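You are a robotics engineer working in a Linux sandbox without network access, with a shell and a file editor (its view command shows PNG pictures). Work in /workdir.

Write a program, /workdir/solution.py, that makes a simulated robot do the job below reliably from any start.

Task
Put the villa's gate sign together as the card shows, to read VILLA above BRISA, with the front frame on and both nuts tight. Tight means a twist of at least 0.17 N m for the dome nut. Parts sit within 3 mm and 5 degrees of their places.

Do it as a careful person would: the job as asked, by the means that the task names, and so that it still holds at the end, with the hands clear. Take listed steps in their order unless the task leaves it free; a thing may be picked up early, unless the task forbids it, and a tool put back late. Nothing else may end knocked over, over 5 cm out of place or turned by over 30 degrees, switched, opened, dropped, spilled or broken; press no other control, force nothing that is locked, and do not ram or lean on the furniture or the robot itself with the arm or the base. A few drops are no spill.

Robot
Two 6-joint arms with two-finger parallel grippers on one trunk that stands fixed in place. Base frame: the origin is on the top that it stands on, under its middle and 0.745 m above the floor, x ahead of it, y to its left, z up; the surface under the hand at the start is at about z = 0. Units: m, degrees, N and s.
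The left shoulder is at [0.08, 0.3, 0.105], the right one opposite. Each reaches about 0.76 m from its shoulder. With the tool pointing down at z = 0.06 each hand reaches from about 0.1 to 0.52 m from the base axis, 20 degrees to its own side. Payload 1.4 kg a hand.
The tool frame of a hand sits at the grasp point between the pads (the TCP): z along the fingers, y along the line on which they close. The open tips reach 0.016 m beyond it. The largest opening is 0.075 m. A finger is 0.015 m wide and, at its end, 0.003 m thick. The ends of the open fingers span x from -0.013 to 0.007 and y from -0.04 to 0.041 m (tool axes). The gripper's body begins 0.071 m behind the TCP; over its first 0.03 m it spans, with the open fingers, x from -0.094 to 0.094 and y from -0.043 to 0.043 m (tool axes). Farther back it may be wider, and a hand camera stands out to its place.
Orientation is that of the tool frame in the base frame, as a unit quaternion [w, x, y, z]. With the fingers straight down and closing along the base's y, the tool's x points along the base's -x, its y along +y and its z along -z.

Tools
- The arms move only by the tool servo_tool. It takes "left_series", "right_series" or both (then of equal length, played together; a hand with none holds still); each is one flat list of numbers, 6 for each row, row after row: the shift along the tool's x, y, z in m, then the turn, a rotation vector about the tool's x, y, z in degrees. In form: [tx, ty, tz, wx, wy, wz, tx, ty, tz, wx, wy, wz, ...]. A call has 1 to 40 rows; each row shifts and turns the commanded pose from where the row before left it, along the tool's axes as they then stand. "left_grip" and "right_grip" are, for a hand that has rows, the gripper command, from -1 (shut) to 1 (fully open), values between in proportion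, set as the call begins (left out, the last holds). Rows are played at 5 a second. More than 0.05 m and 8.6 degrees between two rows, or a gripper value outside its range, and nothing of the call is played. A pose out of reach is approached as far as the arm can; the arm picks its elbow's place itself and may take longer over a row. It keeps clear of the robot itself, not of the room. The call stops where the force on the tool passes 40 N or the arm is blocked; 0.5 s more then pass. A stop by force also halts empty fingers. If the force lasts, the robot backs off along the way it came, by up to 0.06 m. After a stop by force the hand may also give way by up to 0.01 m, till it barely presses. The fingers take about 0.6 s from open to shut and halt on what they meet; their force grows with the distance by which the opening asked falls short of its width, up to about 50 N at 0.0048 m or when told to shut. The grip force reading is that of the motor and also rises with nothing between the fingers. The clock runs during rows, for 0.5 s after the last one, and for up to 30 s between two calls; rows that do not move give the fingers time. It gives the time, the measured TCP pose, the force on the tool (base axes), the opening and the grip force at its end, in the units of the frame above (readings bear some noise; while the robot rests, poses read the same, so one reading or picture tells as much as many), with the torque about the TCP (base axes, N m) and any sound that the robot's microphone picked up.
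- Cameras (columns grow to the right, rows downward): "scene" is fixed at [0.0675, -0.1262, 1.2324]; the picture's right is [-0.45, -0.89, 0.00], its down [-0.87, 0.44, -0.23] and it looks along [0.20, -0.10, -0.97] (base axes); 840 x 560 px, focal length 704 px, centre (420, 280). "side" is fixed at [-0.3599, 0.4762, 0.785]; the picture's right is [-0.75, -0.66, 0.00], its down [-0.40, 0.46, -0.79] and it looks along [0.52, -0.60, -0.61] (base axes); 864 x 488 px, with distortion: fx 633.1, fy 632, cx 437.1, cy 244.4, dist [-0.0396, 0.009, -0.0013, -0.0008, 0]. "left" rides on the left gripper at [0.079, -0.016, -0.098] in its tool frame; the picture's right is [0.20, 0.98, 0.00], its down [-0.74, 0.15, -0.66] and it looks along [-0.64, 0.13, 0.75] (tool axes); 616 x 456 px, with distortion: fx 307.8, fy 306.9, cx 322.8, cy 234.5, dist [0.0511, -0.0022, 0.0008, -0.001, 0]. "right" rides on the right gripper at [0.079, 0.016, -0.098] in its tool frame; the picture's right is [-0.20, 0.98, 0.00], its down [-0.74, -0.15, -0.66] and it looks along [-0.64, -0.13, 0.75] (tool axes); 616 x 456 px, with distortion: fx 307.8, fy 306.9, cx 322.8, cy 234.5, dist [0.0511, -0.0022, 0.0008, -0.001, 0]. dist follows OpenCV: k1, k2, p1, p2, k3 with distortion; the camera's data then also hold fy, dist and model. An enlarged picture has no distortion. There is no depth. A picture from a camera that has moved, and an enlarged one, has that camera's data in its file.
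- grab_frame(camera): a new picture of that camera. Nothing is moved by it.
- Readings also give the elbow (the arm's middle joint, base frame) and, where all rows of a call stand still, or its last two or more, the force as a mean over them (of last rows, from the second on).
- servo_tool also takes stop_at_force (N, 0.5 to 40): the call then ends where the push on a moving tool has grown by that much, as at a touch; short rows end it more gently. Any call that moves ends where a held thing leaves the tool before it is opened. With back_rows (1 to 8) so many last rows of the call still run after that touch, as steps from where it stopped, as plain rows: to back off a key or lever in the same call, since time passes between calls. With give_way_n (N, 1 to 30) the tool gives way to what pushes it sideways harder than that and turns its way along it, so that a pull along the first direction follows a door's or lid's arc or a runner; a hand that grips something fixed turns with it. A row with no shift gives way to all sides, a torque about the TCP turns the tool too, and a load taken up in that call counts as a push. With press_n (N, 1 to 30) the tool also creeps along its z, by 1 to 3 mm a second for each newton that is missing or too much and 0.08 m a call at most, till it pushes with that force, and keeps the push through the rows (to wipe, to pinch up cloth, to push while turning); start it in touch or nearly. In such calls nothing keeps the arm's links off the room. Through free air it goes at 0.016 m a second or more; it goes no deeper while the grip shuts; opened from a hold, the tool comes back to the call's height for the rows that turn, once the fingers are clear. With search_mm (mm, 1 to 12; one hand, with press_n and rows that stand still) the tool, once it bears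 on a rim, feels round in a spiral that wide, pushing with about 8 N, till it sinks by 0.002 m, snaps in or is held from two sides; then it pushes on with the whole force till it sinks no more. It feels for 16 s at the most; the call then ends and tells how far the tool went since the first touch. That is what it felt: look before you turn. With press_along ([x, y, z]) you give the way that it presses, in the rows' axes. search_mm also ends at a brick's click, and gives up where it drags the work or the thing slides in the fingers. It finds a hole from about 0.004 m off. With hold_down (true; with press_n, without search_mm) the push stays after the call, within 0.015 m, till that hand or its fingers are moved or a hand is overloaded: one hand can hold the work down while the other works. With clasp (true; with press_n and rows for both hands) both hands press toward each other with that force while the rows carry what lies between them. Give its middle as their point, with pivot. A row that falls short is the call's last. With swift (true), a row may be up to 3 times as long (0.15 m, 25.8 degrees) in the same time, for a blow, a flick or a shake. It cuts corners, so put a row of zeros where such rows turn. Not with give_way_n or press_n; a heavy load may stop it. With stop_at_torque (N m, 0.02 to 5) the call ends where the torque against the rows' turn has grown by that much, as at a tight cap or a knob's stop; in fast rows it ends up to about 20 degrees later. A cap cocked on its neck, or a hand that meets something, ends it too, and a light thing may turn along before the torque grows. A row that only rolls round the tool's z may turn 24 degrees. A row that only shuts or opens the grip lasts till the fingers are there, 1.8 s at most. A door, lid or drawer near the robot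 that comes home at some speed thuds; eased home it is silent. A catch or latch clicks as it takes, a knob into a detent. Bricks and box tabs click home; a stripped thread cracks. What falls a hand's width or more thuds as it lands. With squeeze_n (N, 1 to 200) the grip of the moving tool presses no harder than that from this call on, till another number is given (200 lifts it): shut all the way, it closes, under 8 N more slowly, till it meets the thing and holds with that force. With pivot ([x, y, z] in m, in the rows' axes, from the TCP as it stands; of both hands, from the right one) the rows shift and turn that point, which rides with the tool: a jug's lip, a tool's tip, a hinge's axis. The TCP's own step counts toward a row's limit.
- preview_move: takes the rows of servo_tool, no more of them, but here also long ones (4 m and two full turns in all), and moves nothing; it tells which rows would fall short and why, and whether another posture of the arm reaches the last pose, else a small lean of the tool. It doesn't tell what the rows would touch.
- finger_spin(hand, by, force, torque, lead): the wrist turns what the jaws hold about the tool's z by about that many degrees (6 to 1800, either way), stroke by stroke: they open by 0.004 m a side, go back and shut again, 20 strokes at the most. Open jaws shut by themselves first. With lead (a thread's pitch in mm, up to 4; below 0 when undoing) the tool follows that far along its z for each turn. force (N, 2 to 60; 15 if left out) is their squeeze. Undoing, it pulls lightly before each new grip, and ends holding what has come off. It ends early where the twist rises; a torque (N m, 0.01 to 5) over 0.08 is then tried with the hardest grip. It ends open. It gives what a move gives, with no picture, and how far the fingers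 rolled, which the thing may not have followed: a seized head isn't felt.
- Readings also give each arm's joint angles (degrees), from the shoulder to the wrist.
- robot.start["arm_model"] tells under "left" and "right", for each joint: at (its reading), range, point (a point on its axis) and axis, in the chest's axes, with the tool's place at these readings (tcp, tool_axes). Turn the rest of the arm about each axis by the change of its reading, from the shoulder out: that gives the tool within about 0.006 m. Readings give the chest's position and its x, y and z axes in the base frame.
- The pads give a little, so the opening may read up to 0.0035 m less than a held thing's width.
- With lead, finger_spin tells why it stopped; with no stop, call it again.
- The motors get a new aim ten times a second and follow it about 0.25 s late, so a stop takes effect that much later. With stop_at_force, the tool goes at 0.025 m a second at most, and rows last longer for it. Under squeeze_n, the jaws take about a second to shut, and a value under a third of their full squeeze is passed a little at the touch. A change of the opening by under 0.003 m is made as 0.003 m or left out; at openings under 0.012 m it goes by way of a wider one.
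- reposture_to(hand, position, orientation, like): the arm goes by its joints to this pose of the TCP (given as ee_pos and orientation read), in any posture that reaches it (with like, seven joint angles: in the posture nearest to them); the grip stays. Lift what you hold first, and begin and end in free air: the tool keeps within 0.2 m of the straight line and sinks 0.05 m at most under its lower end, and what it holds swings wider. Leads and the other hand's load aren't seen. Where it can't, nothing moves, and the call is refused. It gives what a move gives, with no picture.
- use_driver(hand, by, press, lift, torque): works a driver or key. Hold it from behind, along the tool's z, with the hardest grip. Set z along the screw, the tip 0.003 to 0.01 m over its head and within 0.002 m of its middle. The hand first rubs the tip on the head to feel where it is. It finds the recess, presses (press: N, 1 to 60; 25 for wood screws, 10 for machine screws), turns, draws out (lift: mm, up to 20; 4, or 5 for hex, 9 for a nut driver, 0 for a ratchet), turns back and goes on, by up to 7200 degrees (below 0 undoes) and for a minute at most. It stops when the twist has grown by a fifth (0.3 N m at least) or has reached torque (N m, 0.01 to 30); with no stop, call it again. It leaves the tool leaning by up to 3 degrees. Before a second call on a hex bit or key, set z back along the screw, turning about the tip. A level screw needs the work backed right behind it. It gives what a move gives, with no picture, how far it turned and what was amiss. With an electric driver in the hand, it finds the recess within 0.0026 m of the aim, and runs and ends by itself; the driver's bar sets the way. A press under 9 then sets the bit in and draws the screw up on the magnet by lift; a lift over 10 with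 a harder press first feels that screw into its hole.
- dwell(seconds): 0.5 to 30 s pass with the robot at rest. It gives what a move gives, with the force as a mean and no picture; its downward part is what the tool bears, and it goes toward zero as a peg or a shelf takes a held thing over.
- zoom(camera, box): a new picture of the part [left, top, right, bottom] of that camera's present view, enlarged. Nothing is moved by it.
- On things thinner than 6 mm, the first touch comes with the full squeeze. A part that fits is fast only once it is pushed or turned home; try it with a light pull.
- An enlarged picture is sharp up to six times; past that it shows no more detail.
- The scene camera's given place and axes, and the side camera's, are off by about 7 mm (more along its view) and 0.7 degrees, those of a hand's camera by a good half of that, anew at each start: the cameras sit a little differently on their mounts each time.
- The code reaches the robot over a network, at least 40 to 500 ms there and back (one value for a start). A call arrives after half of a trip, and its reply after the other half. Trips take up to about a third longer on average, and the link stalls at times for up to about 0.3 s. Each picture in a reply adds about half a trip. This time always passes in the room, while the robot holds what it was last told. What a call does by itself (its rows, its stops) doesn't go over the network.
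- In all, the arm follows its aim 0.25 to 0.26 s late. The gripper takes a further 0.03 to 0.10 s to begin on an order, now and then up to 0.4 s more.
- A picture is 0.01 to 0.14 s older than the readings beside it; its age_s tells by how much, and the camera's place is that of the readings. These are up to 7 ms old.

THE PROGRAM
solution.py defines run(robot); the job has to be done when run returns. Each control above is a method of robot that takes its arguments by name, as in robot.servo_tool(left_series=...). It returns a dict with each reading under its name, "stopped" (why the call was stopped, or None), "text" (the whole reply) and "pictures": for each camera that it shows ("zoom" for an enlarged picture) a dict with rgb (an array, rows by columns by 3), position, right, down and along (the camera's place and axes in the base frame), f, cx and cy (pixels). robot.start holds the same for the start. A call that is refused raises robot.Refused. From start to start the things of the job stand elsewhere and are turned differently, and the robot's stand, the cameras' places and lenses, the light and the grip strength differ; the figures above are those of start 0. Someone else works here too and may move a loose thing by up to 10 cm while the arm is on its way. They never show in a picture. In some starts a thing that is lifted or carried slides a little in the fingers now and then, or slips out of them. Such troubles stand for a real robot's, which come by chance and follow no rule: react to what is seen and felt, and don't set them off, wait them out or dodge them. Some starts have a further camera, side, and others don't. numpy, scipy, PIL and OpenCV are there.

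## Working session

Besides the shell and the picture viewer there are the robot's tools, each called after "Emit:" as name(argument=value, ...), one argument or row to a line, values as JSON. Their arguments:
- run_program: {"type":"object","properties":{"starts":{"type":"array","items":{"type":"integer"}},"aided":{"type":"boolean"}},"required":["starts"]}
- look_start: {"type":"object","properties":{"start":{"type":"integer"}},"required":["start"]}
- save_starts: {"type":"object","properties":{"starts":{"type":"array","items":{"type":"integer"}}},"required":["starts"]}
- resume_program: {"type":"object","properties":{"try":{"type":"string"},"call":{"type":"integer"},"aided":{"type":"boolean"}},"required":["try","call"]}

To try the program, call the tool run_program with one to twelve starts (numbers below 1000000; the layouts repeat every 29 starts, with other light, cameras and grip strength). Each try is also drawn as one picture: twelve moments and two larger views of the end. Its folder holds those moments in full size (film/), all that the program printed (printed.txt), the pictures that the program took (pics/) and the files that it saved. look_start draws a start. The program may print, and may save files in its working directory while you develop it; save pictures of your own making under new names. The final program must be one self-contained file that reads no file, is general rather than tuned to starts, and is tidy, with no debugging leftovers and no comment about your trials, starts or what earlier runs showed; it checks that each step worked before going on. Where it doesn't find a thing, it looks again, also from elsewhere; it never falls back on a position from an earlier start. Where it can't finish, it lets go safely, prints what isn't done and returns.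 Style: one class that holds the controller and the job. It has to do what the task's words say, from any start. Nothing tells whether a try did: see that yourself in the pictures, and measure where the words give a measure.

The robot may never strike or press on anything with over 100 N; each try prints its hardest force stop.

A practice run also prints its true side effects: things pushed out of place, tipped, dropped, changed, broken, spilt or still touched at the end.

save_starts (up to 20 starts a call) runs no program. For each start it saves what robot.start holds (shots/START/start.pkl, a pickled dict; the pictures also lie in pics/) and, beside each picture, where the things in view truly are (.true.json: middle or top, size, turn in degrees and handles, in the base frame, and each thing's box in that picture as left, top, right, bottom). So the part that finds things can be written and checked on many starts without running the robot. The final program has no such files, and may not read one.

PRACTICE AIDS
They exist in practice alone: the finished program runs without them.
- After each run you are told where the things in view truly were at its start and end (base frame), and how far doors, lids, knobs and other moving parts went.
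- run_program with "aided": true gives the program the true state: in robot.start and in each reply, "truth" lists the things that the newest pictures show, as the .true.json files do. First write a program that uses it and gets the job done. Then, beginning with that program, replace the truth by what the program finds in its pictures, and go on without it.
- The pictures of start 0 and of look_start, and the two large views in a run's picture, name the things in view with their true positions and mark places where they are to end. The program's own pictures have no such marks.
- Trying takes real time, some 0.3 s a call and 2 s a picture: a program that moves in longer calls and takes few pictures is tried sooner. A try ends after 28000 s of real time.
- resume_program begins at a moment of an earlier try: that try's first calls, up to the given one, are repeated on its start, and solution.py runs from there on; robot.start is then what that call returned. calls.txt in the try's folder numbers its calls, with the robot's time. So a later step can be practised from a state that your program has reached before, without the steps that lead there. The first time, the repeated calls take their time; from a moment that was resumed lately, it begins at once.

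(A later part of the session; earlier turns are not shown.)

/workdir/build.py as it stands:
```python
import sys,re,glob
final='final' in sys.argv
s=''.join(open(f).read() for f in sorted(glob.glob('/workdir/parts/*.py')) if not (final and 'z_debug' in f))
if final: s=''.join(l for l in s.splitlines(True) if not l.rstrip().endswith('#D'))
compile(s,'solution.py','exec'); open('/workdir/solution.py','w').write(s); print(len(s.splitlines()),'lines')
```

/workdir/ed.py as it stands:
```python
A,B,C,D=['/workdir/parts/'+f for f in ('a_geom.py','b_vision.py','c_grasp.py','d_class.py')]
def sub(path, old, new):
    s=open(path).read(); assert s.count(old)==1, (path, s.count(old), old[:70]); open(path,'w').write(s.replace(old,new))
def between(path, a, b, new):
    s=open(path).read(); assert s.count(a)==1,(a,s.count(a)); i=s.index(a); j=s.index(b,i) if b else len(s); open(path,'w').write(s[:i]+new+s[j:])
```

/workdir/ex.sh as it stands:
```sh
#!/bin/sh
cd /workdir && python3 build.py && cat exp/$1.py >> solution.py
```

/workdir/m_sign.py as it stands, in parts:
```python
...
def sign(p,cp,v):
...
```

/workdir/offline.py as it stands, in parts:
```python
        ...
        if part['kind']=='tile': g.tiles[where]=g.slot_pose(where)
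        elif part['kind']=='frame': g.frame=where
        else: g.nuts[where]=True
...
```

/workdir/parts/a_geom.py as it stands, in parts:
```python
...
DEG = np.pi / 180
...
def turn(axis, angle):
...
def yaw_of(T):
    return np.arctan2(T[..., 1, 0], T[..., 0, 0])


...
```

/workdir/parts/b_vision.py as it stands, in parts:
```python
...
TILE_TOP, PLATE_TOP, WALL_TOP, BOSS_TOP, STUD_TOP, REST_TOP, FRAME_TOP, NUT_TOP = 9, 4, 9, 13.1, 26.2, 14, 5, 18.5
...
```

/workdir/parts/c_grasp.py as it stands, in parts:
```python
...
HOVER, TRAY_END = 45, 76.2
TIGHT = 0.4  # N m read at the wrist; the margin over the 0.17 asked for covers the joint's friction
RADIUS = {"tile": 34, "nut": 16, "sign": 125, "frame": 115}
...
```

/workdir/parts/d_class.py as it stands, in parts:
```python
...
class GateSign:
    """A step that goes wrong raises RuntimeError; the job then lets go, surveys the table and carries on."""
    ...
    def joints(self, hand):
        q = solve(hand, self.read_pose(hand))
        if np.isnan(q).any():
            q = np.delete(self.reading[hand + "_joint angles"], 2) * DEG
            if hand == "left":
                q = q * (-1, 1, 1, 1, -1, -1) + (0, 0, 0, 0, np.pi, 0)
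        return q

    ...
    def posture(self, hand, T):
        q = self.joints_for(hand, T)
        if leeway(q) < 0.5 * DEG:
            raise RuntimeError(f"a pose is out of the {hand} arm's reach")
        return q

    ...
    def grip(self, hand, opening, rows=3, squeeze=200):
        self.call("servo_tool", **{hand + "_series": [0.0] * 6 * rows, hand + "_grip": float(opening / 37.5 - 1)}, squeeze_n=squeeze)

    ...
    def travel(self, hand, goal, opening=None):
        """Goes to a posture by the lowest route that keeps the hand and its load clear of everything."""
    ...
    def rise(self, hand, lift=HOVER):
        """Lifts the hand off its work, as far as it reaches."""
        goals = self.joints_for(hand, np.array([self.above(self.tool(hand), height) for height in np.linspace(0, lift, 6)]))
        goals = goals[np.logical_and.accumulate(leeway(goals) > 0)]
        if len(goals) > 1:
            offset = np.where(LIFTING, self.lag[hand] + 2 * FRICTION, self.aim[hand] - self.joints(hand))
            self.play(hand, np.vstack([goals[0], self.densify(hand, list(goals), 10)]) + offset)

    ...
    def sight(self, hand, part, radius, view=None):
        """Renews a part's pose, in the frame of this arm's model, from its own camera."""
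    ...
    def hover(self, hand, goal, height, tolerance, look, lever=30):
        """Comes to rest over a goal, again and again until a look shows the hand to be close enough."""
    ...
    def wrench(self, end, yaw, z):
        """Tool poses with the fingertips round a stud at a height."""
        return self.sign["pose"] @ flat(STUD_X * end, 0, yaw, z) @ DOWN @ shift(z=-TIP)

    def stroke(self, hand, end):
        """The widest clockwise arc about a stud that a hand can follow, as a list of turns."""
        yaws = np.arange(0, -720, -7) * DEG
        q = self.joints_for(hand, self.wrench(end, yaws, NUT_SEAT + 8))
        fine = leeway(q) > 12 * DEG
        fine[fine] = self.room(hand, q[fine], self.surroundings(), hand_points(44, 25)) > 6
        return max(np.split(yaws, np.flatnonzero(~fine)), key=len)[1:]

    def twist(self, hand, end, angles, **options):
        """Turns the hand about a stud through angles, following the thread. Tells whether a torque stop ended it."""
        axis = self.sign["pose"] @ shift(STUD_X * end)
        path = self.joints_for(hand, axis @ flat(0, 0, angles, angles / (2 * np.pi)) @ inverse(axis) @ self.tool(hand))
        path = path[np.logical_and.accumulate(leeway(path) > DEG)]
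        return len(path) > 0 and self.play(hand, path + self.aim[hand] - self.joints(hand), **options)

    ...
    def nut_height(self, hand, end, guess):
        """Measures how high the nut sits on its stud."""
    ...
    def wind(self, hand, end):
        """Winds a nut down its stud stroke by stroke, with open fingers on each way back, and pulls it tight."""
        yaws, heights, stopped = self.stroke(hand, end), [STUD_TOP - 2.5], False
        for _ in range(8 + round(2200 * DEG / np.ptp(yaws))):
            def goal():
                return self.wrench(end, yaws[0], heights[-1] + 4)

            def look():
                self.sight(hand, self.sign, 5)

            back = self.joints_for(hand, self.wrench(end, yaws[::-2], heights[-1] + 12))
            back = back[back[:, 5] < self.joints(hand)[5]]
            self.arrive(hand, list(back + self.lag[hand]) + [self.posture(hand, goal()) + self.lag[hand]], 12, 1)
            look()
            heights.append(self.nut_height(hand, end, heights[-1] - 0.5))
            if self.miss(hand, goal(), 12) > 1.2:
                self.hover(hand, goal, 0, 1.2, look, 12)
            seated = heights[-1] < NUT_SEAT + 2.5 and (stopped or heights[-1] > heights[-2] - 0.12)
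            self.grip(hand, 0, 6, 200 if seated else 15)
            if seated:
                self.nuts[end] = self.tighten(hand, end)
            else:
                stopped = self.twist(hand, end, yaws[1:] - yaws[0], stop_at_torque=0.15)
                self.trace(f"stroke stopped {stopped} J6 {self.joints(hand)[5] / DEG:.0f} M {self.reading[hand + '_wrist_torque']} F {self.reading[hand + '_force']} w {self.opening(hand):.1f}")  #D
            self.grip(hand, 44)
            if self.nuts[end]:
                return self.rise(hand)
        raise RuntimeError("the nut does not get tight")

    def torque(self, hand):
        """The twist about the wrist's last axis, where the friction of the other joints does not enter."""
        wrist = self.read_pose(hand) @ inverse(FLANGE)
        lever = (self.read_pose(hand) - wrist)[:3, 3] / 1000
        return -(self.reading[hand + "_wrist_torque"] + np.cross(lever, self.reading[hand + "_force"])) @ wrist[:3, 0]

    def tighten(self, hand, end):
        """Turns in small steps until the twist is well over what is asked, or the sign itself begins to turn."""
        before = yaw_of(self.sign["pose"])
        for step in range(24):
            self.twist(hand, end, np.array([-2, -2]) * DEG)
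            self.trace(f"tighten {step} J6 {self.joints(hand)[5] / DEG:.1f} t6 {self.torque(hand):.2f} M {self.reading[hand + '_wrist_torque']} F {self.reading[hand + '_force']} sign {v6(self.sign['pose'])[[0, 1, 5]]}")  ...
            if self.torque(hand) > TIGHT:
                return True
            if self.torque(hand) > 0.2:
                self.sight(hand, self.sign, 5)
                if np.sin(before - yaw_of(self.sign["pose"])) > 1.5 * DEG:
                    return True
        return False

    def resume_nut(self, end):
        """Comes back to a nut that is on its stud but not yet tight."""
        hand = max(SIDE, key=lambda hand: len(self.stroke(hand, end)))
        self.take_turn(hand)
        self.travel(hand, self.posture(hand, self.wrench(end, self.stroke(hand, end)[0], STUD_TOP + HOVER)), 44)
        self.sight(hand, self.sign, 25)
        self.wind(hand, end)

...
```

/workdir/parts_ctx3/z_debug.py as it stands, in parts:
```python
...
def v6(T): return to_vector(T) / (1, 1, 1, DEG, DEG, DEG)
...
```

```bash
cd /workdir && sed -i "s/g.frame=where/g.frame=T/" offline.py && python3 offline.py 0 1 9 16; echo "/workdir/runs/014_start0 309" > resume.txt; ls runs/014_start0/*.pkl
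```

```text
0 tR1 tR1 tR1 tR1 tR1 tR1 tL11> tR1 tR5 tR9 tR2 fR5 nR1 nR14> nR0 4s
1 tR3 tL1 tR1 tR1 tR4 tL4 tL5 tL13> tL2 tR11> tR1 tR9 fR2 nL1 nL9> nR0 4s
9 tR1 tR11 tL11> tR1 tR1 tR3 tR2 tR11> tR1 tR14 tR4 tL14> tR1 fR2 nR1 nL12> nR1 5s
16 tL1 tL3 tL1 tL1 tL11> tL1 tL7 tL11> tL1 tL1 tR13> tL1 tL15> tL1 fR14> fL2 nL0 nL1 4s
runs/014_start0/first.pkl
runs/014_start0/state0285.pkl
runs/014_start0/state0309.pkl
runs/014_start0/state0329.pkl
```

Emit:
resume_program(
  try="014_start0",
  call=309,
)

```text
start 0: the program ran to its end; ended at 1140 s after 260 calls; force stops 0; side effects: none; picture: runs/018_start0/film.png
truly, at the start (base frame, m): letter tile middle [0.096, -0.519, 0.005], turned -89.0 degrees; letter tile middle [0.446, 0.086, 0.005], turned -62.0 degrees; letter tile middle [0.12, -0.642, 0.005], turned -82.0 degrees; letter tile middle [0.318, 0.033, 0.005], turned -40.0 degrees; letter tile middle [0.184, -0.385, 0.005], turned -114.0 degrees; letter tile middle [0.182, -0.077, 0.005], turned 146.0 degrees; letter tile middle [0.482, -0.333, 0.005], turned -128.0 degrees; letter tile middle [0.33, -0.512, 0.005], turned 163.0 degrees; letter tile middle [0.086, 0.0, 0.005], turned 173.0 degrees; letter tile middle [0.45, -0.004, 0.005], turned 9.0 degrees; front frame middle [0.514, -0.538, 0.017], turned -94.0 degrees; dome nut middle [0.49, -0.136, 0.009], turned 3.0 degrees; dome nut middle [0.539, -0.016, 0.009], turned -134.0 degrees; clay flower pot middle [0.435, 0.25, 0.043], turned -90.0 degrees; sign back middle [0.334, -0.25, 0.013], turned -90.0 degrees; frame rest middle [0.514, -0.538, 0.007], turned -94.0 degrees
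truly, at the end (base frame, m): letter tile middle [0.353, -0.191, 0.008], turned -90.0 degrees; letter tile middle [0.287, -0.248, 0.008], turned -90.0 degrees; letter tile middle [0.354, -0.281, 0.008], turned -90.0 degrees; letter tile middle [0.354, -0.251, 0.008], turned -90.0 degrees; letter tile middle [0.353, -0.311, 0.008], turned -90.0 degrees; letter tile middle [0.287, -0.188, 0.008], turned -90.0 degrees; letter tile middle [0.286, -0.218, 0.008], turned -90.0 degrees; letter tile middle [0.354, -0.221, 0.008], turned -90.0 degrees; letter tile middle [0.286, -0.279, 0.008], turned -90.0 degrees; letter tile middle [0.286, -0.31, 0.008], turned -90.0 degrees; front frame middle [0.321, -0.25, 0.015], turned -90.0 degrees; dome nut middle [0.32, -0.35, 0.027], turned -63.0 degrees; dome nut middle [0.32, -0.15, 0.027], turned -88.0 degrees
The sign is together and both nuts are tight.
```

```bash
cd /workdir && grep -E "==|nut at|stroke st|tighten|SETB|hold nut|sunk" runs/018_start0/trace.txt | cut -c1-170
```

```text
310 530s == nut None at [ 500. -143.    0.    0.] right cost 1.3 grasp 25.5 0.0 to 1
315 539s sunk to [ 1.39 -0.83 -0.89 -0.07  0.   -0.28]
320 544s [285] hold nut changed [-1.66  1.64  0.22  0.    0.    0.  ] 0.90 37
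322 549s [286] hold nut changed [-0.37 -0.04 -0.02 -0.    0.   -0.  ] 0.59 24
324 552s [288] hold nut changed [-0.52 -0.16 -0.02 -0.   -0.    0.  ] 0.56 23
326 554s [290] hold nut changed [ 0.98 -0.45 -0.03 -0.   -0.    0.  ] 0.79 31
328 556s [292] hold nut changed [ 0.22  0.41 -0.02 -0.   -0.    0.  ] 0.73 30
330 559s [294] hold nut changed [ 0.05 -0.07 -0.02 -0.   -0.    0.  ] 0.68 28
331 561s sunk to [ 0.35 -0.4  -2.89 -0.   -0.13 -0.1 ]
337 580s [297] nut at 100.46 -0.17 23.17 0.71 48 sign [ 329.81 -257.26  -90.07]
339 591s stroke stopped False J6 103 M [-0.09, -0.09, 0.02] F [-0.6, -0.1, 1.2] w 24.1
344 602s [299] nut at 100.44 -0.19 22.85 0.65 44 sign [ 330.08 -257.22  -90.08]
346 613s stroke stopped False J6 103 M [-0.06, -0.08, 0.03] F [-0.5, -0.7, 1.3] w 24.0
351 624s [301] nut at 100.58 -0.10 22.31 0.71 48 sign [ 329.98 -257.39  -90.02]
353 636s stroke stopped False J6 104 M [0.0, 0.01, 0.02] F [0.3, 0.2, 0.1] w 22.6
358 647s [303] nut at 100.64 -0.06 21.86 0.72 49 sign [ 330.   -257.19  -90.16]
360 658s stroke stopped False J6 104 M [-0.02, 0.05, 0.04] F [1.2, 0.0, 1.0] w 22.9
365 669s [305] nut at 100.51 0.07 20.96 0.63 43 sign [ 329.92 -256.91  -90.12]
367 680s stroke stopped False J6 104 M [-0.11, -0.13, 0.05] F [-0.3, -0.7, 0.2] w 22.9
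372 692s [307] nut at 100.39 -0.07 20.30 0.68 46 sign [ 330.01 -257.34  -90.04]
374 703s stroke stopped False J6 104 M [0.04, 0.13, 0.05] F [1.2, -0.3, 1.4] w 22.9
379 714s [309] nut at 100.60 -0.04 19.91 0.63 43 sign [ 330.04 -257.23  -90.12]
381 725s stroke stopped False J6 103 M [0.01, 0.01, 0.03] F [1.4, -0.6, 0.2] w 22.9
386 736s [311] nut at 100.59 -0.05 19.07 0.69 47 sign [ 330.1  -257.33  -90.16]
390 750s stroke stopped False J6 103 M [-0.05, -0.1, 0.03] F [0.0, 0.3, 0.6] w 22.9
395 761s [314] nut at 100.59 0.03 18.60 0.57 39 sign [ 330.06 -256.85  -90.1 ]
397 771s stroke stopped True J6 54 M [-0.03, -0.02, -0.12] F [-0.9, 0.2, -0.3] w 22.9
401 780s [316] nut at 100.83 -0.11 18.16 0.78 53 sign [ 329.94 -257.34  -90.  ]
405 787s tighten 0 J6 -102.2 t6 0.10 M [-0.06, -0.2, 0.19] F [-1.6, -0.5, 1.5] sign [ 329.72 -257.17  -89.95]
406 788s tighten 1 J6 -99.8 t6 0.18 M [-0.07, -0.27, 0.24] F [-1.1, 0.3, 0.5] sign [ 329.72 -257.17  -89.95]
407 789s tighten 2 J6 -98.6 t6 0.23 M [0.0, 0.14, 0.22] F [0.1, 1.3, 1.1] sign [ 329.72 -257.17  -89.95]
409 791s tighten 3 J6 -96.5 t6 0.27 M [-0.01, -0.1, 0.33] F [-1.1, -0.5, 1.3] sign [ 330.26 -257.37  -90.29]
411 792s tighten 4 J6 -95.0 t6 0.31 M [0.02, 0.17, 0.32] F [-0.4, -0.6, 0.0] sign [ 330.24 -257.14  -90.36]
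413 794s tighten 5 J6 -93.1 t6 0.35 M [0.04, 0.14, 0.33] F [0.4, -0.1, 0.4] sign [ 330.49 -257.1   -90.48]
415 796s tighten 6 J6 -91.4 t6 0.37 M [-0.04, -0.03, 0.44] F [-1.4, -0.9, 0.4] sign [ 330.44 -257.12  -90.42]
417 797s tighten 7 J6 -89.5 t6 0.37 M [0.02, -0.13, 0.45] F [-1.7, -1.1, 1.2] sign [ 330.44 -257.06  -90.45]
419 799s tighten 8 J6 -87.8 t6 0.43 M [0.03, -0.12, 0.48] F [-1.1, -0.6, 0.3] sign [ 330.29 -257.15  -90.41]
421 803s == nut None at [551. -23.   0.   0.] right cost 15.7 grasp 25.5 6.2 to [ 255. -125.   60.]
428 816s sunk to [-0.73  0.81 -0.35 -0.11  0.01  0.  ]
433 820s [331] hold nut changed [-0.08 -0.09  0.12 -0.   -0.   -0.  ] 0.75 33
436 831s sunk to [-0.77 -0.84 -1.78  0.22 -0.17  0.31]
439 835s == nut None at [ 255. -126.    0.   60.] right cost 0.2 grasp 25.5 0.0 to -1
444 845s sunk to [-0.49 -1.1  -0.56  0.03  0.21 -0.04]
449 850s [339] hold nut changed [ 0.09  0.39  0.01  0.   -0.    0.  ] 0.92 36
451 853s [340] hold nut changed [-0.07  0.2  -0.05 -0.    0.    0.  ] 0.79 30
453 856s [342] hold nut changed [-0.1  -0.38 -0.02 -0.   -0.    0.  ] 0.62 23
455 858s [344] hold nut changed [ 0.51 -0.01 -0.04 -0.    0.    0.  ] 0.66 25
457 860s [346] hold nut changed [ 0.01  0.07 -0.04 -0.    0.   -0.  ] 0.76 28
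459 863s [348] hold nut changed [-0.19  0.11 -0.04 -0.    0.    0.  ] 0.78 28
461 865s [350] hold nut changed [-0.04  0.25 -0.05 -0.    0.   -0.  ] 0.81 30
463 868s [352] hold nut changed [ 0.22 -0.03 -0.04 -0.    0.   -0.  ] 0.78 29
465 870s [354] hold nut changed [-0.03  0.13 -0.32 -0.    0.    0.  ] 0.81 30
466 872s sunk to [-0.58  0.02 -3.01  0.01  0.13 -0.15]
472 891s [357] nut at -99.90 0.04 23.64 0.76 52 sign [ 329.85 -255.48  -90.05]
478 907s stroke stopped False J6 105 M [-0.03, -0.03, 0.0] F [0.4, 0.0, 1.9] w 22.9
483 918s [361] nut at -99.91 0.05 23.09 0.75 51 sign [ 329.92 -255.65  -90.05]
485 929s stroke stopped False J6 106 M [-0.03, 0.0, 0.01] F [1.5, 0.5, 0.6] w 22.9
490 940s [363] nut at -99.83 0.07 22.57 0.81 55 sign [ 329.64 -255.36  -90.1 ]
492 952s stroke stopped False J6 105 M [-0.04, 0.09, 0.04] F [1.5, 0.3, 0.9] w 22.9
497 962s [365] nut at -99.93 0.04 21.80 0.72 49 sign [ 329.55 -255.52  -90.04]
499 974s stroke stopped False J6 105 M [0.01, -0.1, 0.02] F [1.0, 0.0, 0.6] w 22.9
504 985s [367] nut at -99.83 0.16 21.40 0.78 53 sign [ 329.75 -255.81  -90.13]
508 999s stroke stopped False J6 105 M [0.0, -0.06, 0.01] F [0.1, -0.5, 2.2] w 22.9
513 1010s [370] nut at -99.71 0.13 20.85 0.74 50 sign [ 329.8  -255.52  -90.  ]
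515 1021s stroke stopped False J6 106 M [0.01, -0.01, 0.04] F [0.9, -0.7, 2.5] w 22.9
520 1032s [372] nut at -99.90 0.05 19.92 0.75 51 sign [ 329.61 -255.49  -90.04]
522 1043s stroke stopped False J6 105 M [-0.01, 0.02, 0.01] F [0.2, 0.0, -0.2] w 22.9
527 1054s [374] nut at -99.86 0.12 19.42 0.72 49 sign [ 329.72 -255.6   -90.1 ]
529 1066s stroke stopped False J6 106 M [0.02, -0.06, 0.01] F [0.6, 0.0, 0.4] w 22.9
534 1076s [376] nut at -99.96 0.07 18.63 0.71 48 sign [ 329.9  -255.52  -90.04]
538 1092s stroke stopped True J6 21 M [-0.04, 0.01, -0.11] F [-0.4, 1.1, 0.0] w 22.9
542 1100s [379] nut at -99.82 0.15 18.57 0.76 52 sign [ 329.91 -255.5   -90.  ]
546 1106s tighten 0 J6 -101.9 t6 0.16 M [0.14, -0.09, 0.15] F [-0.1, 0.3, 0.1] sign [ 329.62 -255.13  -90.05]
547 1107s tighten 1 J6 -100.1 t6 0.16 M [0.01, -0.05, 0.17] F [-0.1, -0.2, 0.5] sign [ 329.62 -255.13  -90.05]
548 1109s tighten 2 J6 -97.5 t6 0.12 M [0.13, -0.12, 0.18] F [-0.9, -1.0, 1.0] sign [ 329.62 -255.13  -90.05]
549 1110s tighten 3 J6 -95.4 t6 0.16 M [0.0, 0.04, 0.16] F [-0.1, 0.0, 0.9] sign [ 329.62 -255.13  -90.05]
550 1111s tighten 4 J6 -93.8 t6 0.17 M [0.07, -0.05, 0.19] F [0.3, -0.9, 0.5] sign [ 329.62 -255.13  -90.05]
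551 1112s tighten 5 J6 -91.7 t6 0.13 M [0.02, 0.01, 0.16] F [-0.1, -0.8, 0.0] sign [ 329.62 -255.13  -90.05]
552 1114s tighten 6 J6 -89.7 t6 0.21 M [0.08, 0.0, 0.22] F [0.3, -0.9, 0.6] sign [ 329.62 -255.13  -90.05]
554 1115s tighten 7 J6 -87.3 t6 0.10 M [0.0, -0.01, 0.13] F [-0.1, -1.2, -0.9] sign [ 329.22 -254.46  -90.1 ]
555 1117s tighten 8 J6 -85.9 t6 0.19 M [0.04, 0.01, 0.19] F [1.1, -1.6, 1.0] sign [ 329.22 -254.46  -90.1 ]
556 1118s tighten 9 J6 -83.5 t6 0.16 M [0.03, 0.0, 0.18] F [0.4, -1.4, 0.3] sign [ 329.22 -254.46  -90.1 ]
557 1119s tighten 10 J6 -82.1 t6 0.23 M [0.0, 0.02, 0.25] F [0.0, -1.0, 0.3] sign [ 329.22 -254.46  -90.1 ]
559 1121s tighten 11 J6 -80.3 t6 0.28 M [-0.01, 0.22, 0.27] F [0.8, -1.6, -0.2] sign [ 329.32 -254.41  -90.04]
561 1122s tighten 12 J6 -78.6 t6 0.35 M [-0.04, 0.17, 0.3] F [1.2, -0.1, 1.0] sign [ 329.19 -254.49  -90.14]
563 1124s tighten 13 J6 -76.4 t6 0.35 M [-0.01, 0.03, 0.32] F [1.0, -0.9, -0.8] sign [ 329.28 -254.63  -90.19]
565 1126s tighten 14 J6 -74.8 t6 0.40 M [0.02, 0.16, 0.31] F [2.7, -1.4, 0.3] sign [ 328.98 -254.53  -90.28]
```

View /workdir/runs/018_start0/film.png

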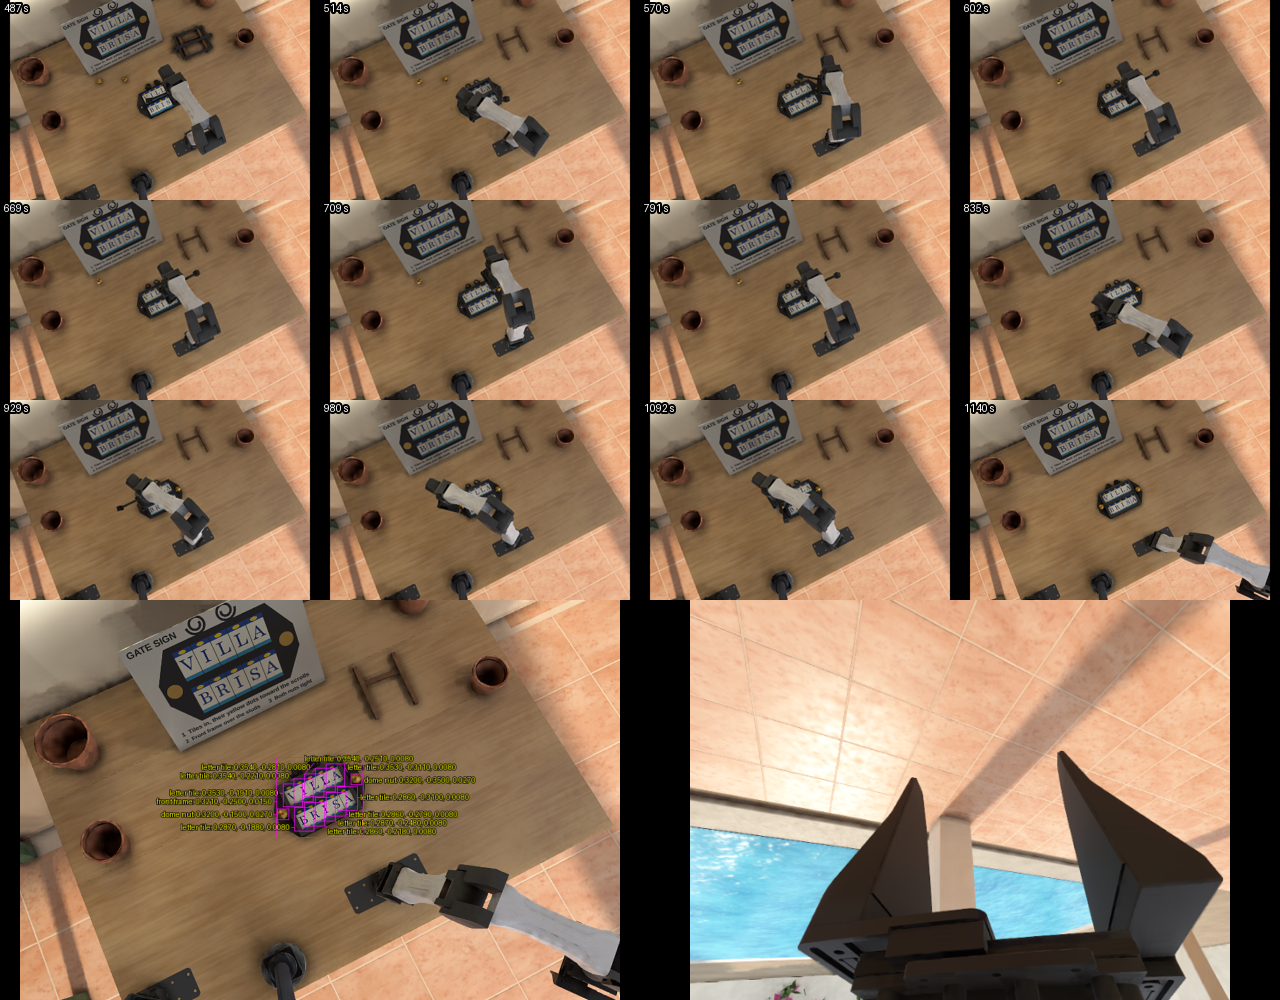

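```bash
cd /workdir && cat > exp/x7.py <<'EOF'

def run(robot):
    g = GateSign(robot); hand = 'right'
    g.loose = []; g.held = None; g.nuts = {1: True, -1: True}; g.aim[hand] = g.joints(hand)
    for end in (1, -1):
        g.sign['pose'] = g.sign['mapped']; yaws = g.stroke(hand, end); yaw = yaws[len(yaws) // 2]
        g.travel(hand, g.posture(hand, g.wrench(end, yaw, 70)), 44); g.sight(hand, g.sign, 25)
        g.hover(hand, lambda: g.wrench(end, yaw, 22.3), 15, 2, lambda: g.sight(hand, g.sign, 5), 12)
        g.hover(hand, lambda: g.wrench(end, yaw, 22.3), 0, 1, lambda: g.sight(hand, g.sign, 5), 12)
        g.nut_height(hand, end, 18.5); g.grip(hand, 0, 6); out = []
        for k in range(22):
            g.twist(hand, end, np.array([2, 2, 2]) * DEG); out.append((g.joints(hand)[5] / DEG, g.torque(hand), g.reading[hand + '_wrist_torque'][2]))
        g.trace(f'## {end}\n{np.array(out).T}')
        g.grip(hand, 44); g.rise(hand)
EOF
./ex.sh x7; tail -2 runs/018_start0/calls.txt; cp runs/018_start0/state0439.pkl runs/018_start0/state0569.pkl; echo "/workdir/runs/018_start0 569" > resume.txt
```

```text
1522 lines
568 1135.3 s servo_tool
569 1140.4 s servo_tool
```

Emit:
resume_program(
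  try="018_start0",
  call=569,
)

```text
start 0: the program ran to its end; ended at 1241 s after 65 calls; force stops 0; side effects: none; picture: runs/019_start0/film.png
truly, at the start (base frame, m): letter tile middle [0.096, -0.519, 0.005], turned -89.0 degrees; letter tile middle [0.446, 0.086, 0.005], turned -62.0 degrees; letter tile middle [0.12, -0.642, 0.005], turned -82.0 degrees; letter tile middle [0.318, 0.033, 0.005], turned -40.0 degrees; letter tile middle [0.184, -0.385, 0.005], turned -114.0 degrees; letter tile middle [0.182, -0.077, 0.005], turned 146.0 degrees; letter tile middle [0.482, -0.333, 0.005], turned -128.0 degrees; letter tile middle [0.33, -0.512, 0.005], turned 163.0 degrees; letter tile middle [0.086, 0.0, 0.005], turned 173.0 degrees; letter tile middle [0.45, -0.004, 0.005], turned 9.0 degrees; front frame middle [0.514, -0.538, 0.017], turned -94.0 degrees; dome nut middle [0.49, -0.136, 0.009], turned 3.0 degrees; dome nut middle [0.539, -0.016, 0.009], turned -134.0 degrees; clay flower pot middle [0.435, 0.25, 0.043], turned -90.0 degrees; sign back middle [0.334, -0.25, 0.013], turned -90.0 degrees; frame rest middle [0.514, -0.538, 0.007], turned -94.0 degrees
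truly, at the end (base frame, m): letter tile middle [0.353, -0.191, 0.008], turned -90.0 degrees; letter tile middle [0.287, -0.249, 0.008], turned -90.0 degrees; letter tile middle [0.354, -0.281, 0.008], turned -90.0 degrees; letter tile middle [0.354, -0.251, 0.008], turned -90.0 degrees; letter tile middle [0.353, -0.311, 0.008], turned -90.0 degrees; letter tile middle [0.287, -0.189, 0.008], turned -90.0 degrees; letter tile middle [0.286, -0.219, 0.008], turned -90.0 degrees; letter tile middle [0.354, -0.221, 0.008], turned -90.0 degrees; letter tile middle [0.286, -0.279, 0.008], turned -90.0 degrees; letter tile middle [0.287, -0.31, 0.008], turned -90.0 degrees; front frame middle [0.321, -0.25, 0.015], turned -90.0 degrees; dome nut middle [0.32, -0.35, 0.027], turned -37.0 degrees; dome nut middle [0.32, -0.15, 0.027], turned -44.0 degrees; sign back middle [0.335, -0.25, 0.013], turned -90.0 degrees; sign card middle [0.689, -0.192, 0.133], turned -88.0 degrees; clay flower pot middle [0.435, 0.25, 0.043], turned -90.0 degrees
```

```bash
cd /workdir && grep -A3 "##" runs/019_start0/trace.txt; grep "nut at" runs/019_start0/trace.txt
```

```text
470 1188s ## 1
[[ -0.53  -2.01  -4.2   -6.18  -8.37  -9.97 -10.93 -12.29 -13.08 -13.93 -15.25 -17.46 -19.41 -21.45 -23.68 -25.65 -27.35 -29.54 -31.35 -33.1  -34.82 -36.75]
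 [ -0.13  -0.19  -0.1    0.04   0.02   0.06  -0.09  -0.24  -0.38  -0.48  -0.62  -0.5   -0.44  -0.45  -0.3   -0.33  -0.21  -0.21  -0.19  -0.2   -0.19  -0.16]
 [ -0.07  -0.11  -0.06   0.03   0.06   0.09  -0.05  -0.15  -0.31  -0.43  -0.49  -0.4   -0.37  -0.41  -0.26  -0.27  -0.18  -0.17  -0.16  -0.15  -0.14  -0.13]]
--
502 1237s ## -1
[[  1.38   0.45  -1.6   -3.66  -5.49  -7.44  -9.28 -11.39 -13.09 -14.9  -16.58 -18.14 -20.3  -21.86 -23.81 -25.52 -27.05 -29.02 -31.02 -32.43 -34.52 -36.  ]
 [ -0.27  -0.33  -0.32  -0.3   -0.15  -0.2   -0.18  -0.17  -0.17  -0.12  -0.15  -0.13  -0.15  -0.16  -0.2   -0.14  -0.21  -0.17  -0.14  -0.11  -0.1   -0.15]
 [ -0.2   -0.3   -0.26  -0.25  -0.13  -0.17  -0.14  -0.1   -0.15  -0.12  -0.1   -0.12  -0.11  -0.11  -0.14  -0.11  -0.11  -0.14  -0.06  -0.09  -0.09  -0.12]]
447 1153s [337] nut at 99.96 -0.15 18.21 0.71 48 sign [ 329.82 -257.62  -90.29]
479 1202s [341] nut at -99.89 -0.22 18.46 0.78 53 sign [ 329.49 -256.07  -90.23]
```

```bash
cd /workdir && python3 - <<'EOF'
from ed import *
sub(C,"TIGHT = 0.4  # N m read at the wrist; the margin over the 0.17 asked for covers the joint's friction","TIGHT = 0.37  # N m beyond the wrist's friction: twice what is asked, as the reading is rough")
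sub(D,"yaws, heights, stopped = self.stroke(hand, end), [STUD_TOP - 2.5], False","yaws, heights, idle, stopped = self.stroke(hand, end), [STUD_TOP - 2.5], [0.05], False")
sub(D,"self.nuts[end] = self.tighten(hand, end)","self.nuts[end] = self.tighten(hand, end, np.clip(np.median(idle), 0, 0.25))")
sub(D,"""                stopped = self.twist(hand, end, yaws[1:] - yaws[0], stop_at_torque=0.15)
""","""                stopped = self.twist(hand, end, yaws[1:] - yaws[0], stop_at_torque=0.15)
                idle += [] if stopped else [self.torque(hand)]
""")
sub(D,"J6 {self.joints(hand)[5] / DEG:.0f} M ","J6 {self.joints(hand)[5] / DEG:.0f} t6 {self.torque(hand):.2f} M ")
between(D,"    def tighten(self","    def resume_nut",'''    def tighten(self, hand, end, friction):
        """Turns in small steps until the twist is well over what is asked, or the sign itself begins to turn."""
        before, twists = yaw_of(self.sign["pose"]), [0]
        for _ in range(30):
            self.twist(hand, end, np.array([-2, -2]) * DEG)
            twists.append(self.torque(hand) - friction)
            self.trace(f"tighten J6 {self.joints(hand)[5] / DEG:.1f} t6 {self.torque(hand):.2f} - {friction:.2f} M {self.reading[hand + '_wrist_torque']} F {self.reading[hand + '_force']} sign {v6(self.sign['pose'])[[0, 1, 5]]}")  #D
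            if np.mean(twists[-2:]) > TIGHT:
                return True
            if twists[-1] > 0.2:
                self.sight(hand, self.sign, 5)
                if np.sin(before - yaw_of(self.sign["pose"])) > 2 * DEG:
                    return True
        return False

''')
EOF
python3 build.py
```

```text
1524 lines
```

Emit:
run_program(
  starts=[1,2,3,4],
)

```text
start 1: the program ran to its end; ended at 1342 s after 628 calls; force stops 0; side effects: none; picture: runs/020_start1/film.png
truly, at the start (base frame, m): letter tile middle [0.284, -0.377, 0.005], turned 85.0 degrees; letter tile middle [0.145, 0.046, 0.005], turned 43.0 degrees; letter tile middle [0.308, -0.28, 0.005], turned -81.0 degrees; letter tile middle [0.519, -0.044, 0.005], turned -146.0 degrees; letter tile middle [0.151, -0.255, 0.005], turned -38.0 degrees; letter tile middle [0.513, 0.158, 0.005], turned -112.0 degrees; letter tile middle [0.513, -0.181, 0.005], turned 179.0 degrees; letter tile middle [0.144, -0.065, 0.005], turned 68.0 degrees; letter tile middle [0.265, 0.242, 0.005], turned 70.0 degrees; letter tile middle [0.202, 0.167, 0.005], turned -29.0 degrees; front frame middle [0.462, -0.354, 0.017], turned -74.0 degrees; dome nut middle [0.361, 0.155, 0.009], turned 15.0 degrees; dome nut middle [0.333, 0.25, 0.009], turned -128.0 degrees; frame rest middle [0.462, -0.354, 0.007], turned -74.0 degrees; clay flower pot middle [0.435, 0.45, 0.043], turned -90.0 degrees; sign back middle [0.334, -0.05, 0.013], turned -90.0 degrees
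truly, at the end (base frame, m): letter tile middle [0.356, 0.009, 0.008], turned -91.0 degrees; letter tile middle [0.288, -0.051, 0.008], turned -91.0 degrees; letter tile middle [0.356, -0.051, 0.008], turned -91.0 degrees; letter tile middle [0.355, -0.081, 0.008], turned -91.0 degrees; letter tile middle [0.354, -0.112, 0.008], turned -91.0 degrees; letter tile middle [0.289, 0.01, 0.008], turned -91.0 degrees; letter tile middle [0.289, -0.02, 0.008], turned -91.0 degrees; letter tile middle [0.356, -0.021, 0.008], turned -91.0 degrees; letter tile middle [0.287, -0.081, 0.008], turned -91.0 degrees; letter tile middle [0.287, -0.111, 0.008], turned -91.0 degrees; front frame middle [0.321, -0.051, 0.015], turned 89.0 degrees; dome nut middle [0.32, -0.15, 0.027], turned 95.0 degrees; dome nut middle [0.323, 0.05, 0.027], turned 5.0 degrees
Setback: a pose is out of the right arm's reach
Setback: the fingers do not get down to the tile
The sign is together and both nuts are tight.

start 2: the program ran to its end; ended at 1875 s after 867 calls; force stops 0; side effects: none; picture: runs/020_start2/film.png
truly, at the start (base frame, m): letter tile middle [0.165, -0.503, 0.005], turned 124.0 degrees; letter tile middle [0.427, 0.095, 0.005], turned 5.0 degrees; letter tile middle [0.498, -0.183, 0.005], turned -74.0 degrees; letter tile middle [0.472, -0.08, 0.005], turned -71.0 degrees; letter tile middle [0.154, -0.286, 0.005], turned 139.0 degrees; letter tile middle [0.16, -0.023, 0.005], turned 64.0 degrees; letter tile middle [0.539, -0.277, 0.005], turned -97.0 degrees; letter tile middle [0.26, -0.416, 0.005], turned -6.0 degrees; letter tile middle [0.555, -0.025, 0.005], turned 74.0 degrees; letter tile middle [0.293, 0.259, 0.005], turned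 130.0 degrees; front frame middle [0.478, -0.457, 0.017], turned -80.0 degrees; dome nut middle [0.464, 0.017, 0.009], turned -118.0 degrees; dome nut middle [0.313, 0.12, 0.009], turned 149.0 degrees; clay flower pot middle [0.435, 0.35, 0.043], turned -90.0 degrees; sign back middle [0.334, -0.15, 0.013], turned -90.0 degrees; frame rest middle [0.478, -0.457, 0.007], turned -80.0 degrees
truly, at the end (base frame, m): letter tile middle [0.36, -0.002, 0.008], turned -83.0 degrees; letter tile middle [0.364, -0.032, 0.008], turned -83.0 degrees; letter tile middle [0.368, -0.062, 0.008], turned -83.0 degrees; letter tile middle [0.372, -0.092, 0.008], turned -83.0 degrees; letter tile middle [0.31, -0.132, 0.008], turned -83.0 degrees; letter tile middle [0.294, -0.011, 0.008], turned -83.0 degrees; letter tile middle [0.298, -0.041, 0.008], turned -83.0 degrees; letter tile middle [0.302, -0.071, 0.008], turned -83.0 degrees; letter tile middle [0.306, -0.1, 0.008], turned -83.0 degrees; letter tile middle [0.376, -0.123, 0.008], turned -83.0 degrees; front frame middle [0.335, -0.068, 0.015], turned 97.0 degrees; dome nut middle [0.348, -0.166, 0.027], turned 21.0 degrees; dome nut middle [0.322, 0.032, 0.027], turned 125.0 degrees
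Setback: the hand does not settle over its goal
Setback: the hand does not settle over its goal
Setback: the tile is not where it was
Setback: the sign is not where it was
Setback: the tile is not where it was
The sign is together and both nuts are tight.

start 3: the program ran to its end; ended at 180 s after 186 calls; force stops 0; side effects: none; picture: runs/020_start3/film.png
truly, at the start (base frame, m): letter tile middle [0.083, -0.485, 0.005], turned -17.0 degrees; letter tile middle [0.481, -0.325, 0.005], turned -143.0 degrees; letter tile middle [0.502, -0.174, 0.005], turned -131.0 degrees; letter tile middle [0.286, -0.054, 0.005], turned 39.0 degrees; letter tile middle [0.206, -0.66, 0.005], turned 19.0 degrees; letter tile middle [0.422, 0.099, 0.005], turned 88.0 degrees; letter tile middle [0.567, -0.355, 0.005], turned -145.0 degrees; letter tile middle [0.321, -0.557, 0.005], turned -102.0 degrees; letter tile middle [0.215, 0.049, 0.005], turned 80.0 degrees; letter tile middle [0.093, -0.114, 0.005], turned 85.0 degrees; front frame middle [0.485, -0.56, 0.017], turned -82.0 degrees; dome nut middle [0.392, -0.094, 0.009], turned 104.0 degrees; dome nut middle [0.3, 0.019, 0.009], turned -61.0 degrees; clay flower pot middle [0.435, 0.25, 0.043], turned -90.0 degrees; sign back middle [0.334, -0.25, 0.013], turned -90.0 degrees; frame rest middle [0.485, -0.56, 0.007], turned -82.0 degrees
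truly, at the end (base frame, m): letter tile middle [0.083, -0.485, 0.005], turned -17.0 degrees; letter tile middle [0.481, -0.325, 0.005], turned -143.0 degrees; letter tile middle [0.502, -0.174, 0.005], turned -131.0 degrees; letter tile middle [0.286, -0.054, 0.005], turned 39.0 degrees; letter tile middle [0.206, -0.66, 0.005], turned 19.0 degrees; letter tile middle [0.422, 0.099, 0.005], turned 88.0 degrees; letter tile middle [0.567, -0.355, 0.005], turned -145.0 degrees; letter tile middle [0.321, -0.557, 0.005], turned -102.0 degrees; letter tile middle [0.215, 0.049, 0.005], turned 80.0 degrees; letter tile middle [0.093, -0.114, 0.005], turned 85.0 degrees; front frame middle [0.485, -0.56, 0.017], turned -82.0 degrees; dome nut middle [0.392, -0.094, 0.009], turned 104.0 degrees; dome nut middle [0.3, 0.019, 0.009], turned -61.0 degrees
Setback: the hand does not settle over its goal
Setback: the tile is not where it was
Setback: the tile is not where it was
Setback: the tile is not where it was
Setback: the tile is not where it was
Setback: the tile is not where it was
Setback: the tile is not where it was
Not done: 10 tiles, the frame, 2 nuts

start 4: the program ran to its end; ended at 739 s after 414 calls; force stops 0; side effects: none; picture: runs/020_start4/film.png
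truly, at the start (base frame, m): letter tile middle [0.269, -0.4, 0.005], turned -177.0 degrees; letter tile middle [0.118, 0.193, 0.005], turned -27.0 degrees; letter tile middle [0.507, 0.012, 0.005], turned 43.0 degrees; letter tile middle [0.506, 0.141, 0.005], turned -84.0 degrees; letter tile middle [0.385, -0.174, 0.005], turned 18.0 degrees; letter tile middle [0.192, 0.071, 0.005], turned -58.0 degrees; letter tile middle [0.153, -0.107, 0.005], turned -145.0 degrees; letter tile middle [0.169, -0.304, 0.005], turned -129.0 degrees; letter tile middle [0.233, 0.357, 0.005], turned -64.0 degrees; letter tile middle [0.344, 0.394, 0.005], turned 133.0 degrees; front frame middle [0.54, -0.253, 0.017], turned -83.0 degrees; dome nut middle [0.321, 0.251, 0.009], turned -107.0 degrees; dome nut middle [0.484, 0.253, 0.009], turned -52.0 degrees; frame rest middle [0.54, -0.253, 0.007], turned -83.0 degrees; clay flower pot middle [0.405, -0.47, 0.038], turned -90.0 degrees; clay flower pot middle [0.435, 0.55, 0.043], turned -90.0 degrees
truly, at the end (base frame, m): letter tile middle [0.269, -0.4, 0.005], turned -177.0 degrees; letter tile middle [0.286, 0.051, 0.009], turned -90.0 degrees; letter tile middle [0.354, 0.05, 0.009], turned -90.0 degrees; letter tile middle [0.354, 0.019, 0.009], turned -90.0 degrees; letter tile middle [0.385, -0.174, 0.005], turned 18.0 degrees; letter tile middle [0.286, 0.111, 0.009], turned -90.0 degrees; letter tile middle [0.287, 0.081, 0.009], turned -90.0 degrees; letter tile middle [0.169, -0.304, 0.005], turned -129.0 degrees; letter tile middle [0.286, 0.021, 0.009], turned -90.0 degrees; letter tile middle [0.353, -0.011, 0.009], turned -90.0 degrees; front frame middle [0.54, -0.253, 0.017], turned -83.0 degrees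; dome nut middle [0.321, 0.251, 0.009], turned -107.0 degrees; dome nut middle [0.484, 0.253, 0.009], turned -52.0 degrees
Setback: the tile is not where it was
Setback: the hand does not settle over its goal
Setback: a pose is out of the left arm's reach
Setback: the tile is not where it was
Setback: the tile is not where it was
Setback: the tile is not where it was
Setback: the tile is not where it was
Setback: the tile is not where it was
Setback: the tile is not where it was
Setback: the tile is not where it was
Not done: 3 tiles, the frame, 2 nuts
```

```bash
du -sh /workdir/runs; df -h /workdir | tail -1
```

```text
1.4G	/workdir/runs
/dev/vda        252G  3.0G   79G   4% /
```

```bash
cd /workdir && sed -n 1,400p runs/020_start3/trace.txt | grep -v " seen " | cut -c1-150 | head -70
```

```text
0 0s travel left [142.  15.  72.  82.  90.   0.] routes 25 worst 98
1 7s lag [-0.25  0.22  0.43 -0.33 -0.18 -0.49] was [0. 0. 0. 0. 0. 0.]
2 7s [1] fingers left [ 2.24  1.33  0.18 -0.13 -0.02 -0.1 ] 0.97 97
2 7s travel right [-142.   15.   72.   82.   90.    0.] routes 25 worst 67
3 14s lag [-0.11  0.13  0.08  0.07 -0.41 -0.33] was [0. 0. 0. 0. 0. 0.]
4 14s [2] fingers right [ 0.34  1.76  0.94 -0.56  0.01 -0.05] 0.95 95
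19 14s [17] survey: missing {}
19 14s == tile A at [  89. -104.   26.   85.] right cost 1.1 grasp 58 0.0 to (0, 4)
19 14s travel right [ 22.   4. 109.  66.  90. -58.] routes 1 worst 0
20 29s lag [-0.26  0.4   0.05 -0.1  -0.37 -0.4 ] was [-0.11  0.13  0.08  0.07 -0.41 -0.33]
21 29s [19] sight sign moved [ 4.77  3.75 -1.77  2.26  2.85  2.23] 0.90 94
21 29s == tile A at [  89. -104.   26.   85.] right cost 1.0 grasp 58 0.0 to (0, 4)
21 29s travel right [ 84. -11. 122.  66.  89.  -3.] routes 25 worst 1529
22 34s lag [-0.47  0.28  0.16 -0.13 -0.42 -0.6 ] was [-0.26  0.4   0.05 -0.1  -0.37 -0.4 ]
23 34s [21] sight tile moved [ 13.24   3.96 -24.09   1.19  -0.23   0.46] 0.97 95
24 37s lag [-1.18  1.6   2.14 -3.12 -1.45 -1.1 ] was [-0.47  0.28  0.16 -0.13 -0.42 -0.6 ]
25 37s [22] sight tile moved [-0.41  0.19 -0.55  0.01 -0.13  0.37] 0.93 91
25 37s hover 15: miss 5.40 [ -0.78  -0.41 -13.5    1.04  -0.14   0.16]
26 38s lag [-2.    2.35  2.85 -4.42 -2.12 -2.09] was [-0.83  0.94  0.91 -0.88 -0.93 -0.85]
27 38s [23] sight tile moved [-0.34 -0.28 -0.09  0.03 -0.15 -0.21] 0.93 91
27 38s hover 15: miss 5.40 [  1.83   1.77 -13.49   1.19   0.4   -0.14]
28 40s lag [-2.51  2.78  3.7  -5.49 -2.44 -2.52] was [-1.42  1.64  1.66 -1.63 -1.53 -1.47]
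29 40s [24] sight tile moved [-0.21 -0.23  0.12  0.1   0.05 -0.12] 0.93 91
29 40s hover 15: miss 5.23 [  3.16   2.25 -13.04   0.98   0.68  -0.16]
30 42s lag [-3.4   3.52  4.24 -6.46 -3.19 -3.32] was [-1.96  2.21  2.41 -2.38 -1.98 -2.  ]
31 42s [25] sight tile moved [ 0.13 -0.03  0.08 -0.16  0.02  0.08] 0.92 90
31 42s hover 15: miss 5.98 [  5.48   2.43 -13.08   1.01   0.98  -0.01]
32 44s lag [-3.98  3.99  5.3  -7.71 -3.73 -4.01] was [-2.68  2.86  3.16 -3.13 -2.58 -2.66]
33 44s [26] sight tile moved [-0.06  0.11  0.04  0.03 -0.04  0.01] 0.92 90
33 44s hover 15: miss 6.34 [  5.96   2.09 -14.04   1.14   1.42   0.08]
34 46s lag [-4.1   4.43  5.6  -8.63 -4.04 -4.24] was [-3.33  3.42  3.91 -3.88 -3.16 -3.34]
35 46s [27] sight tile moved [-0.54 -0.21 -0.17  0.03  0.19 -0.15] 0.90 88
35 46s hover 15: miss 9.18 [  9.06   1.22 -12.61   0.85   1.89   0.02]
36 48s lag [-4.8   5.23  6.42 -9.93 -4.63 -4.94] was [-3.72  3.93  4.66 -4.63 -3.6  -3.79]
37 48s [28] sight tile moved [ 0.1   0.38 -0.04  0.02 -0.07  0.16] 0.99 97
37 48s hover 15: miss 11.49 [ 11.34   1.51 -14.06   0.98   2.36   0.27]
38 50s lag [ -5.35   5.84   7.28 -11.22  -5.27  -5.6 ] was [-4.26  4.58  5.41 -5.38 -4.11 -4.37]
39 50s [29] sight tile moved [ 0.02 -0.38  0.22  0.04 -0.02 -0.1 ] 0.92 90
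39 50s hover 15: miss 13.24 [ 13.04   1.94 -14.57   1.13   2.78   0.08]
39 50s SETBACK the hand does not settle over its goal
40 53s travel right [-142.   15.   72.   82.   90.    0.] routes 25 worst 763
42 60s lag [-54.64   7.14  -5.32  -5.56   3.96   3.61] was [-4.8   5.21  6.16 -6.13 -4.69 -4.98]
58 60s travel left [75.  0. 90. 85. 90.  0.] routes 1 worst 0
59 70s lag [-0.16  0.16  0.24 -0.14 -0.3  -0.19] was [-0.25  0.22  0.43 -0.33 -0.18 -0.49]
59 70s travel right [-75.   0.  90.  85.  90.   0.] routes 1 worst 0
60 71s lag [ 6.61 -7.15 12.03 -2.63  4.33  3.55] was [-6.3   6.71  4.66 -5.56 -3.19 -3.48]
62 71s travel left [30.  0. 90. 85. 90.  0.] routes 1 worst 0
63 76s lag [-0.43  0.12  0.2  -0.18 -0.35 -0.48] was [-0.16  0.16  0.24 -0.14 -0.3  -0.19]
63 76s travel right [-30.   0.  90.  85.  90.   0.] routes 1 worst 0
64 78s lag [52.81 -7.69 13.31 -2.59  5.39  4.  ] was [-4.8   5.21  6.16 -4.06 -1.69 -1.98]
67 78s travel right [-142.   15.   72.   82.   90.    0.] routes 1 worst 0
68 80s lag [-48.51   5.46  -2.59  -5.77   6.66   4.32] was [-3.3   3.71  7.66 -2.59 -0.19 -0.48]
68 80s travel left [115.   0.  90.  85.  90.   0.] routes 1 worst 0
69 85s lag [-0.06  0.05  0.15 -0.05  0.01 -0.21] was [-0.43  0.12  0.2  -0.18 -0.35 -0.48]
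70 85s travel left [75.  0. 90. 85. 90.  0.] routes 1 worst 0
71 90s lag [-0.22  0.41 -0.05 -0.02 -0.22 -0.35] was [-0.06  0.05  0.15 -0.05  0.01 -0.21]
72 90s travel left [35.  0. 90. 85. 90.  0.] routes 1 worst 0
73 95s lag [-0.25  0.07 -0.15  0.16 -0.3  -0.18] was [-0.22  0.41 -0.05 -0.02 -0.22 -0.35]
74 95s travel left [-5.  0. 90. 85. 90.  0.] routes 1 worst 0
75 99s lag [-0.38 -0.08  0.13  0.01 -0.5  -0.4 ] was [-0.25  0.07 -0.15  0.16 -0.3  -0.18]
77 99s travel left [-45.   0.  90.  85.  90.   0.] routes 1 worst 0
78 104s lag [-0.66  0.12 -0.17  0.21 -0.53 -0.76] was [-0.38 -0.08  0.13  0.01 -0.5  -0.4 ]
81 104s travel left [142.  15.  72.  82.  90.   0.] routes 1 worst 0
82 114s lag [-0.48  0.45  0.28 -0.3  -0.14 -0.21] was [-0.66  0.12 -0.17  0.21 -0.53 -0.76]
82 114s travel right [-115.    0.   90.   85.   90.    0.] routes 1 worst 0
83 115s lag [-28.59  -7.92  14.39  -2.51   7.97   4.59] was [-4.8   5.21  6.16 -4.09  1.31  1.02]
84 115s travel right [-75.   0.  90.  85.  90.   0.] routes 1 worst 0
85 117s lag [ 7.08 -8.24 15.93 -2.63  8.98  5.36] was [-6.3   3.71  7.66 -2.59  2.81  2.52]
86 117s travel right [-35.   0.  90.  85.  90.   0.] routes 1 worst 0
87 120s lag [47.77 -9.68 18.35 -2.69 10.54  5.77] was [-4.8   2.21  9.16 -2.63  4.31  4.02]
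```

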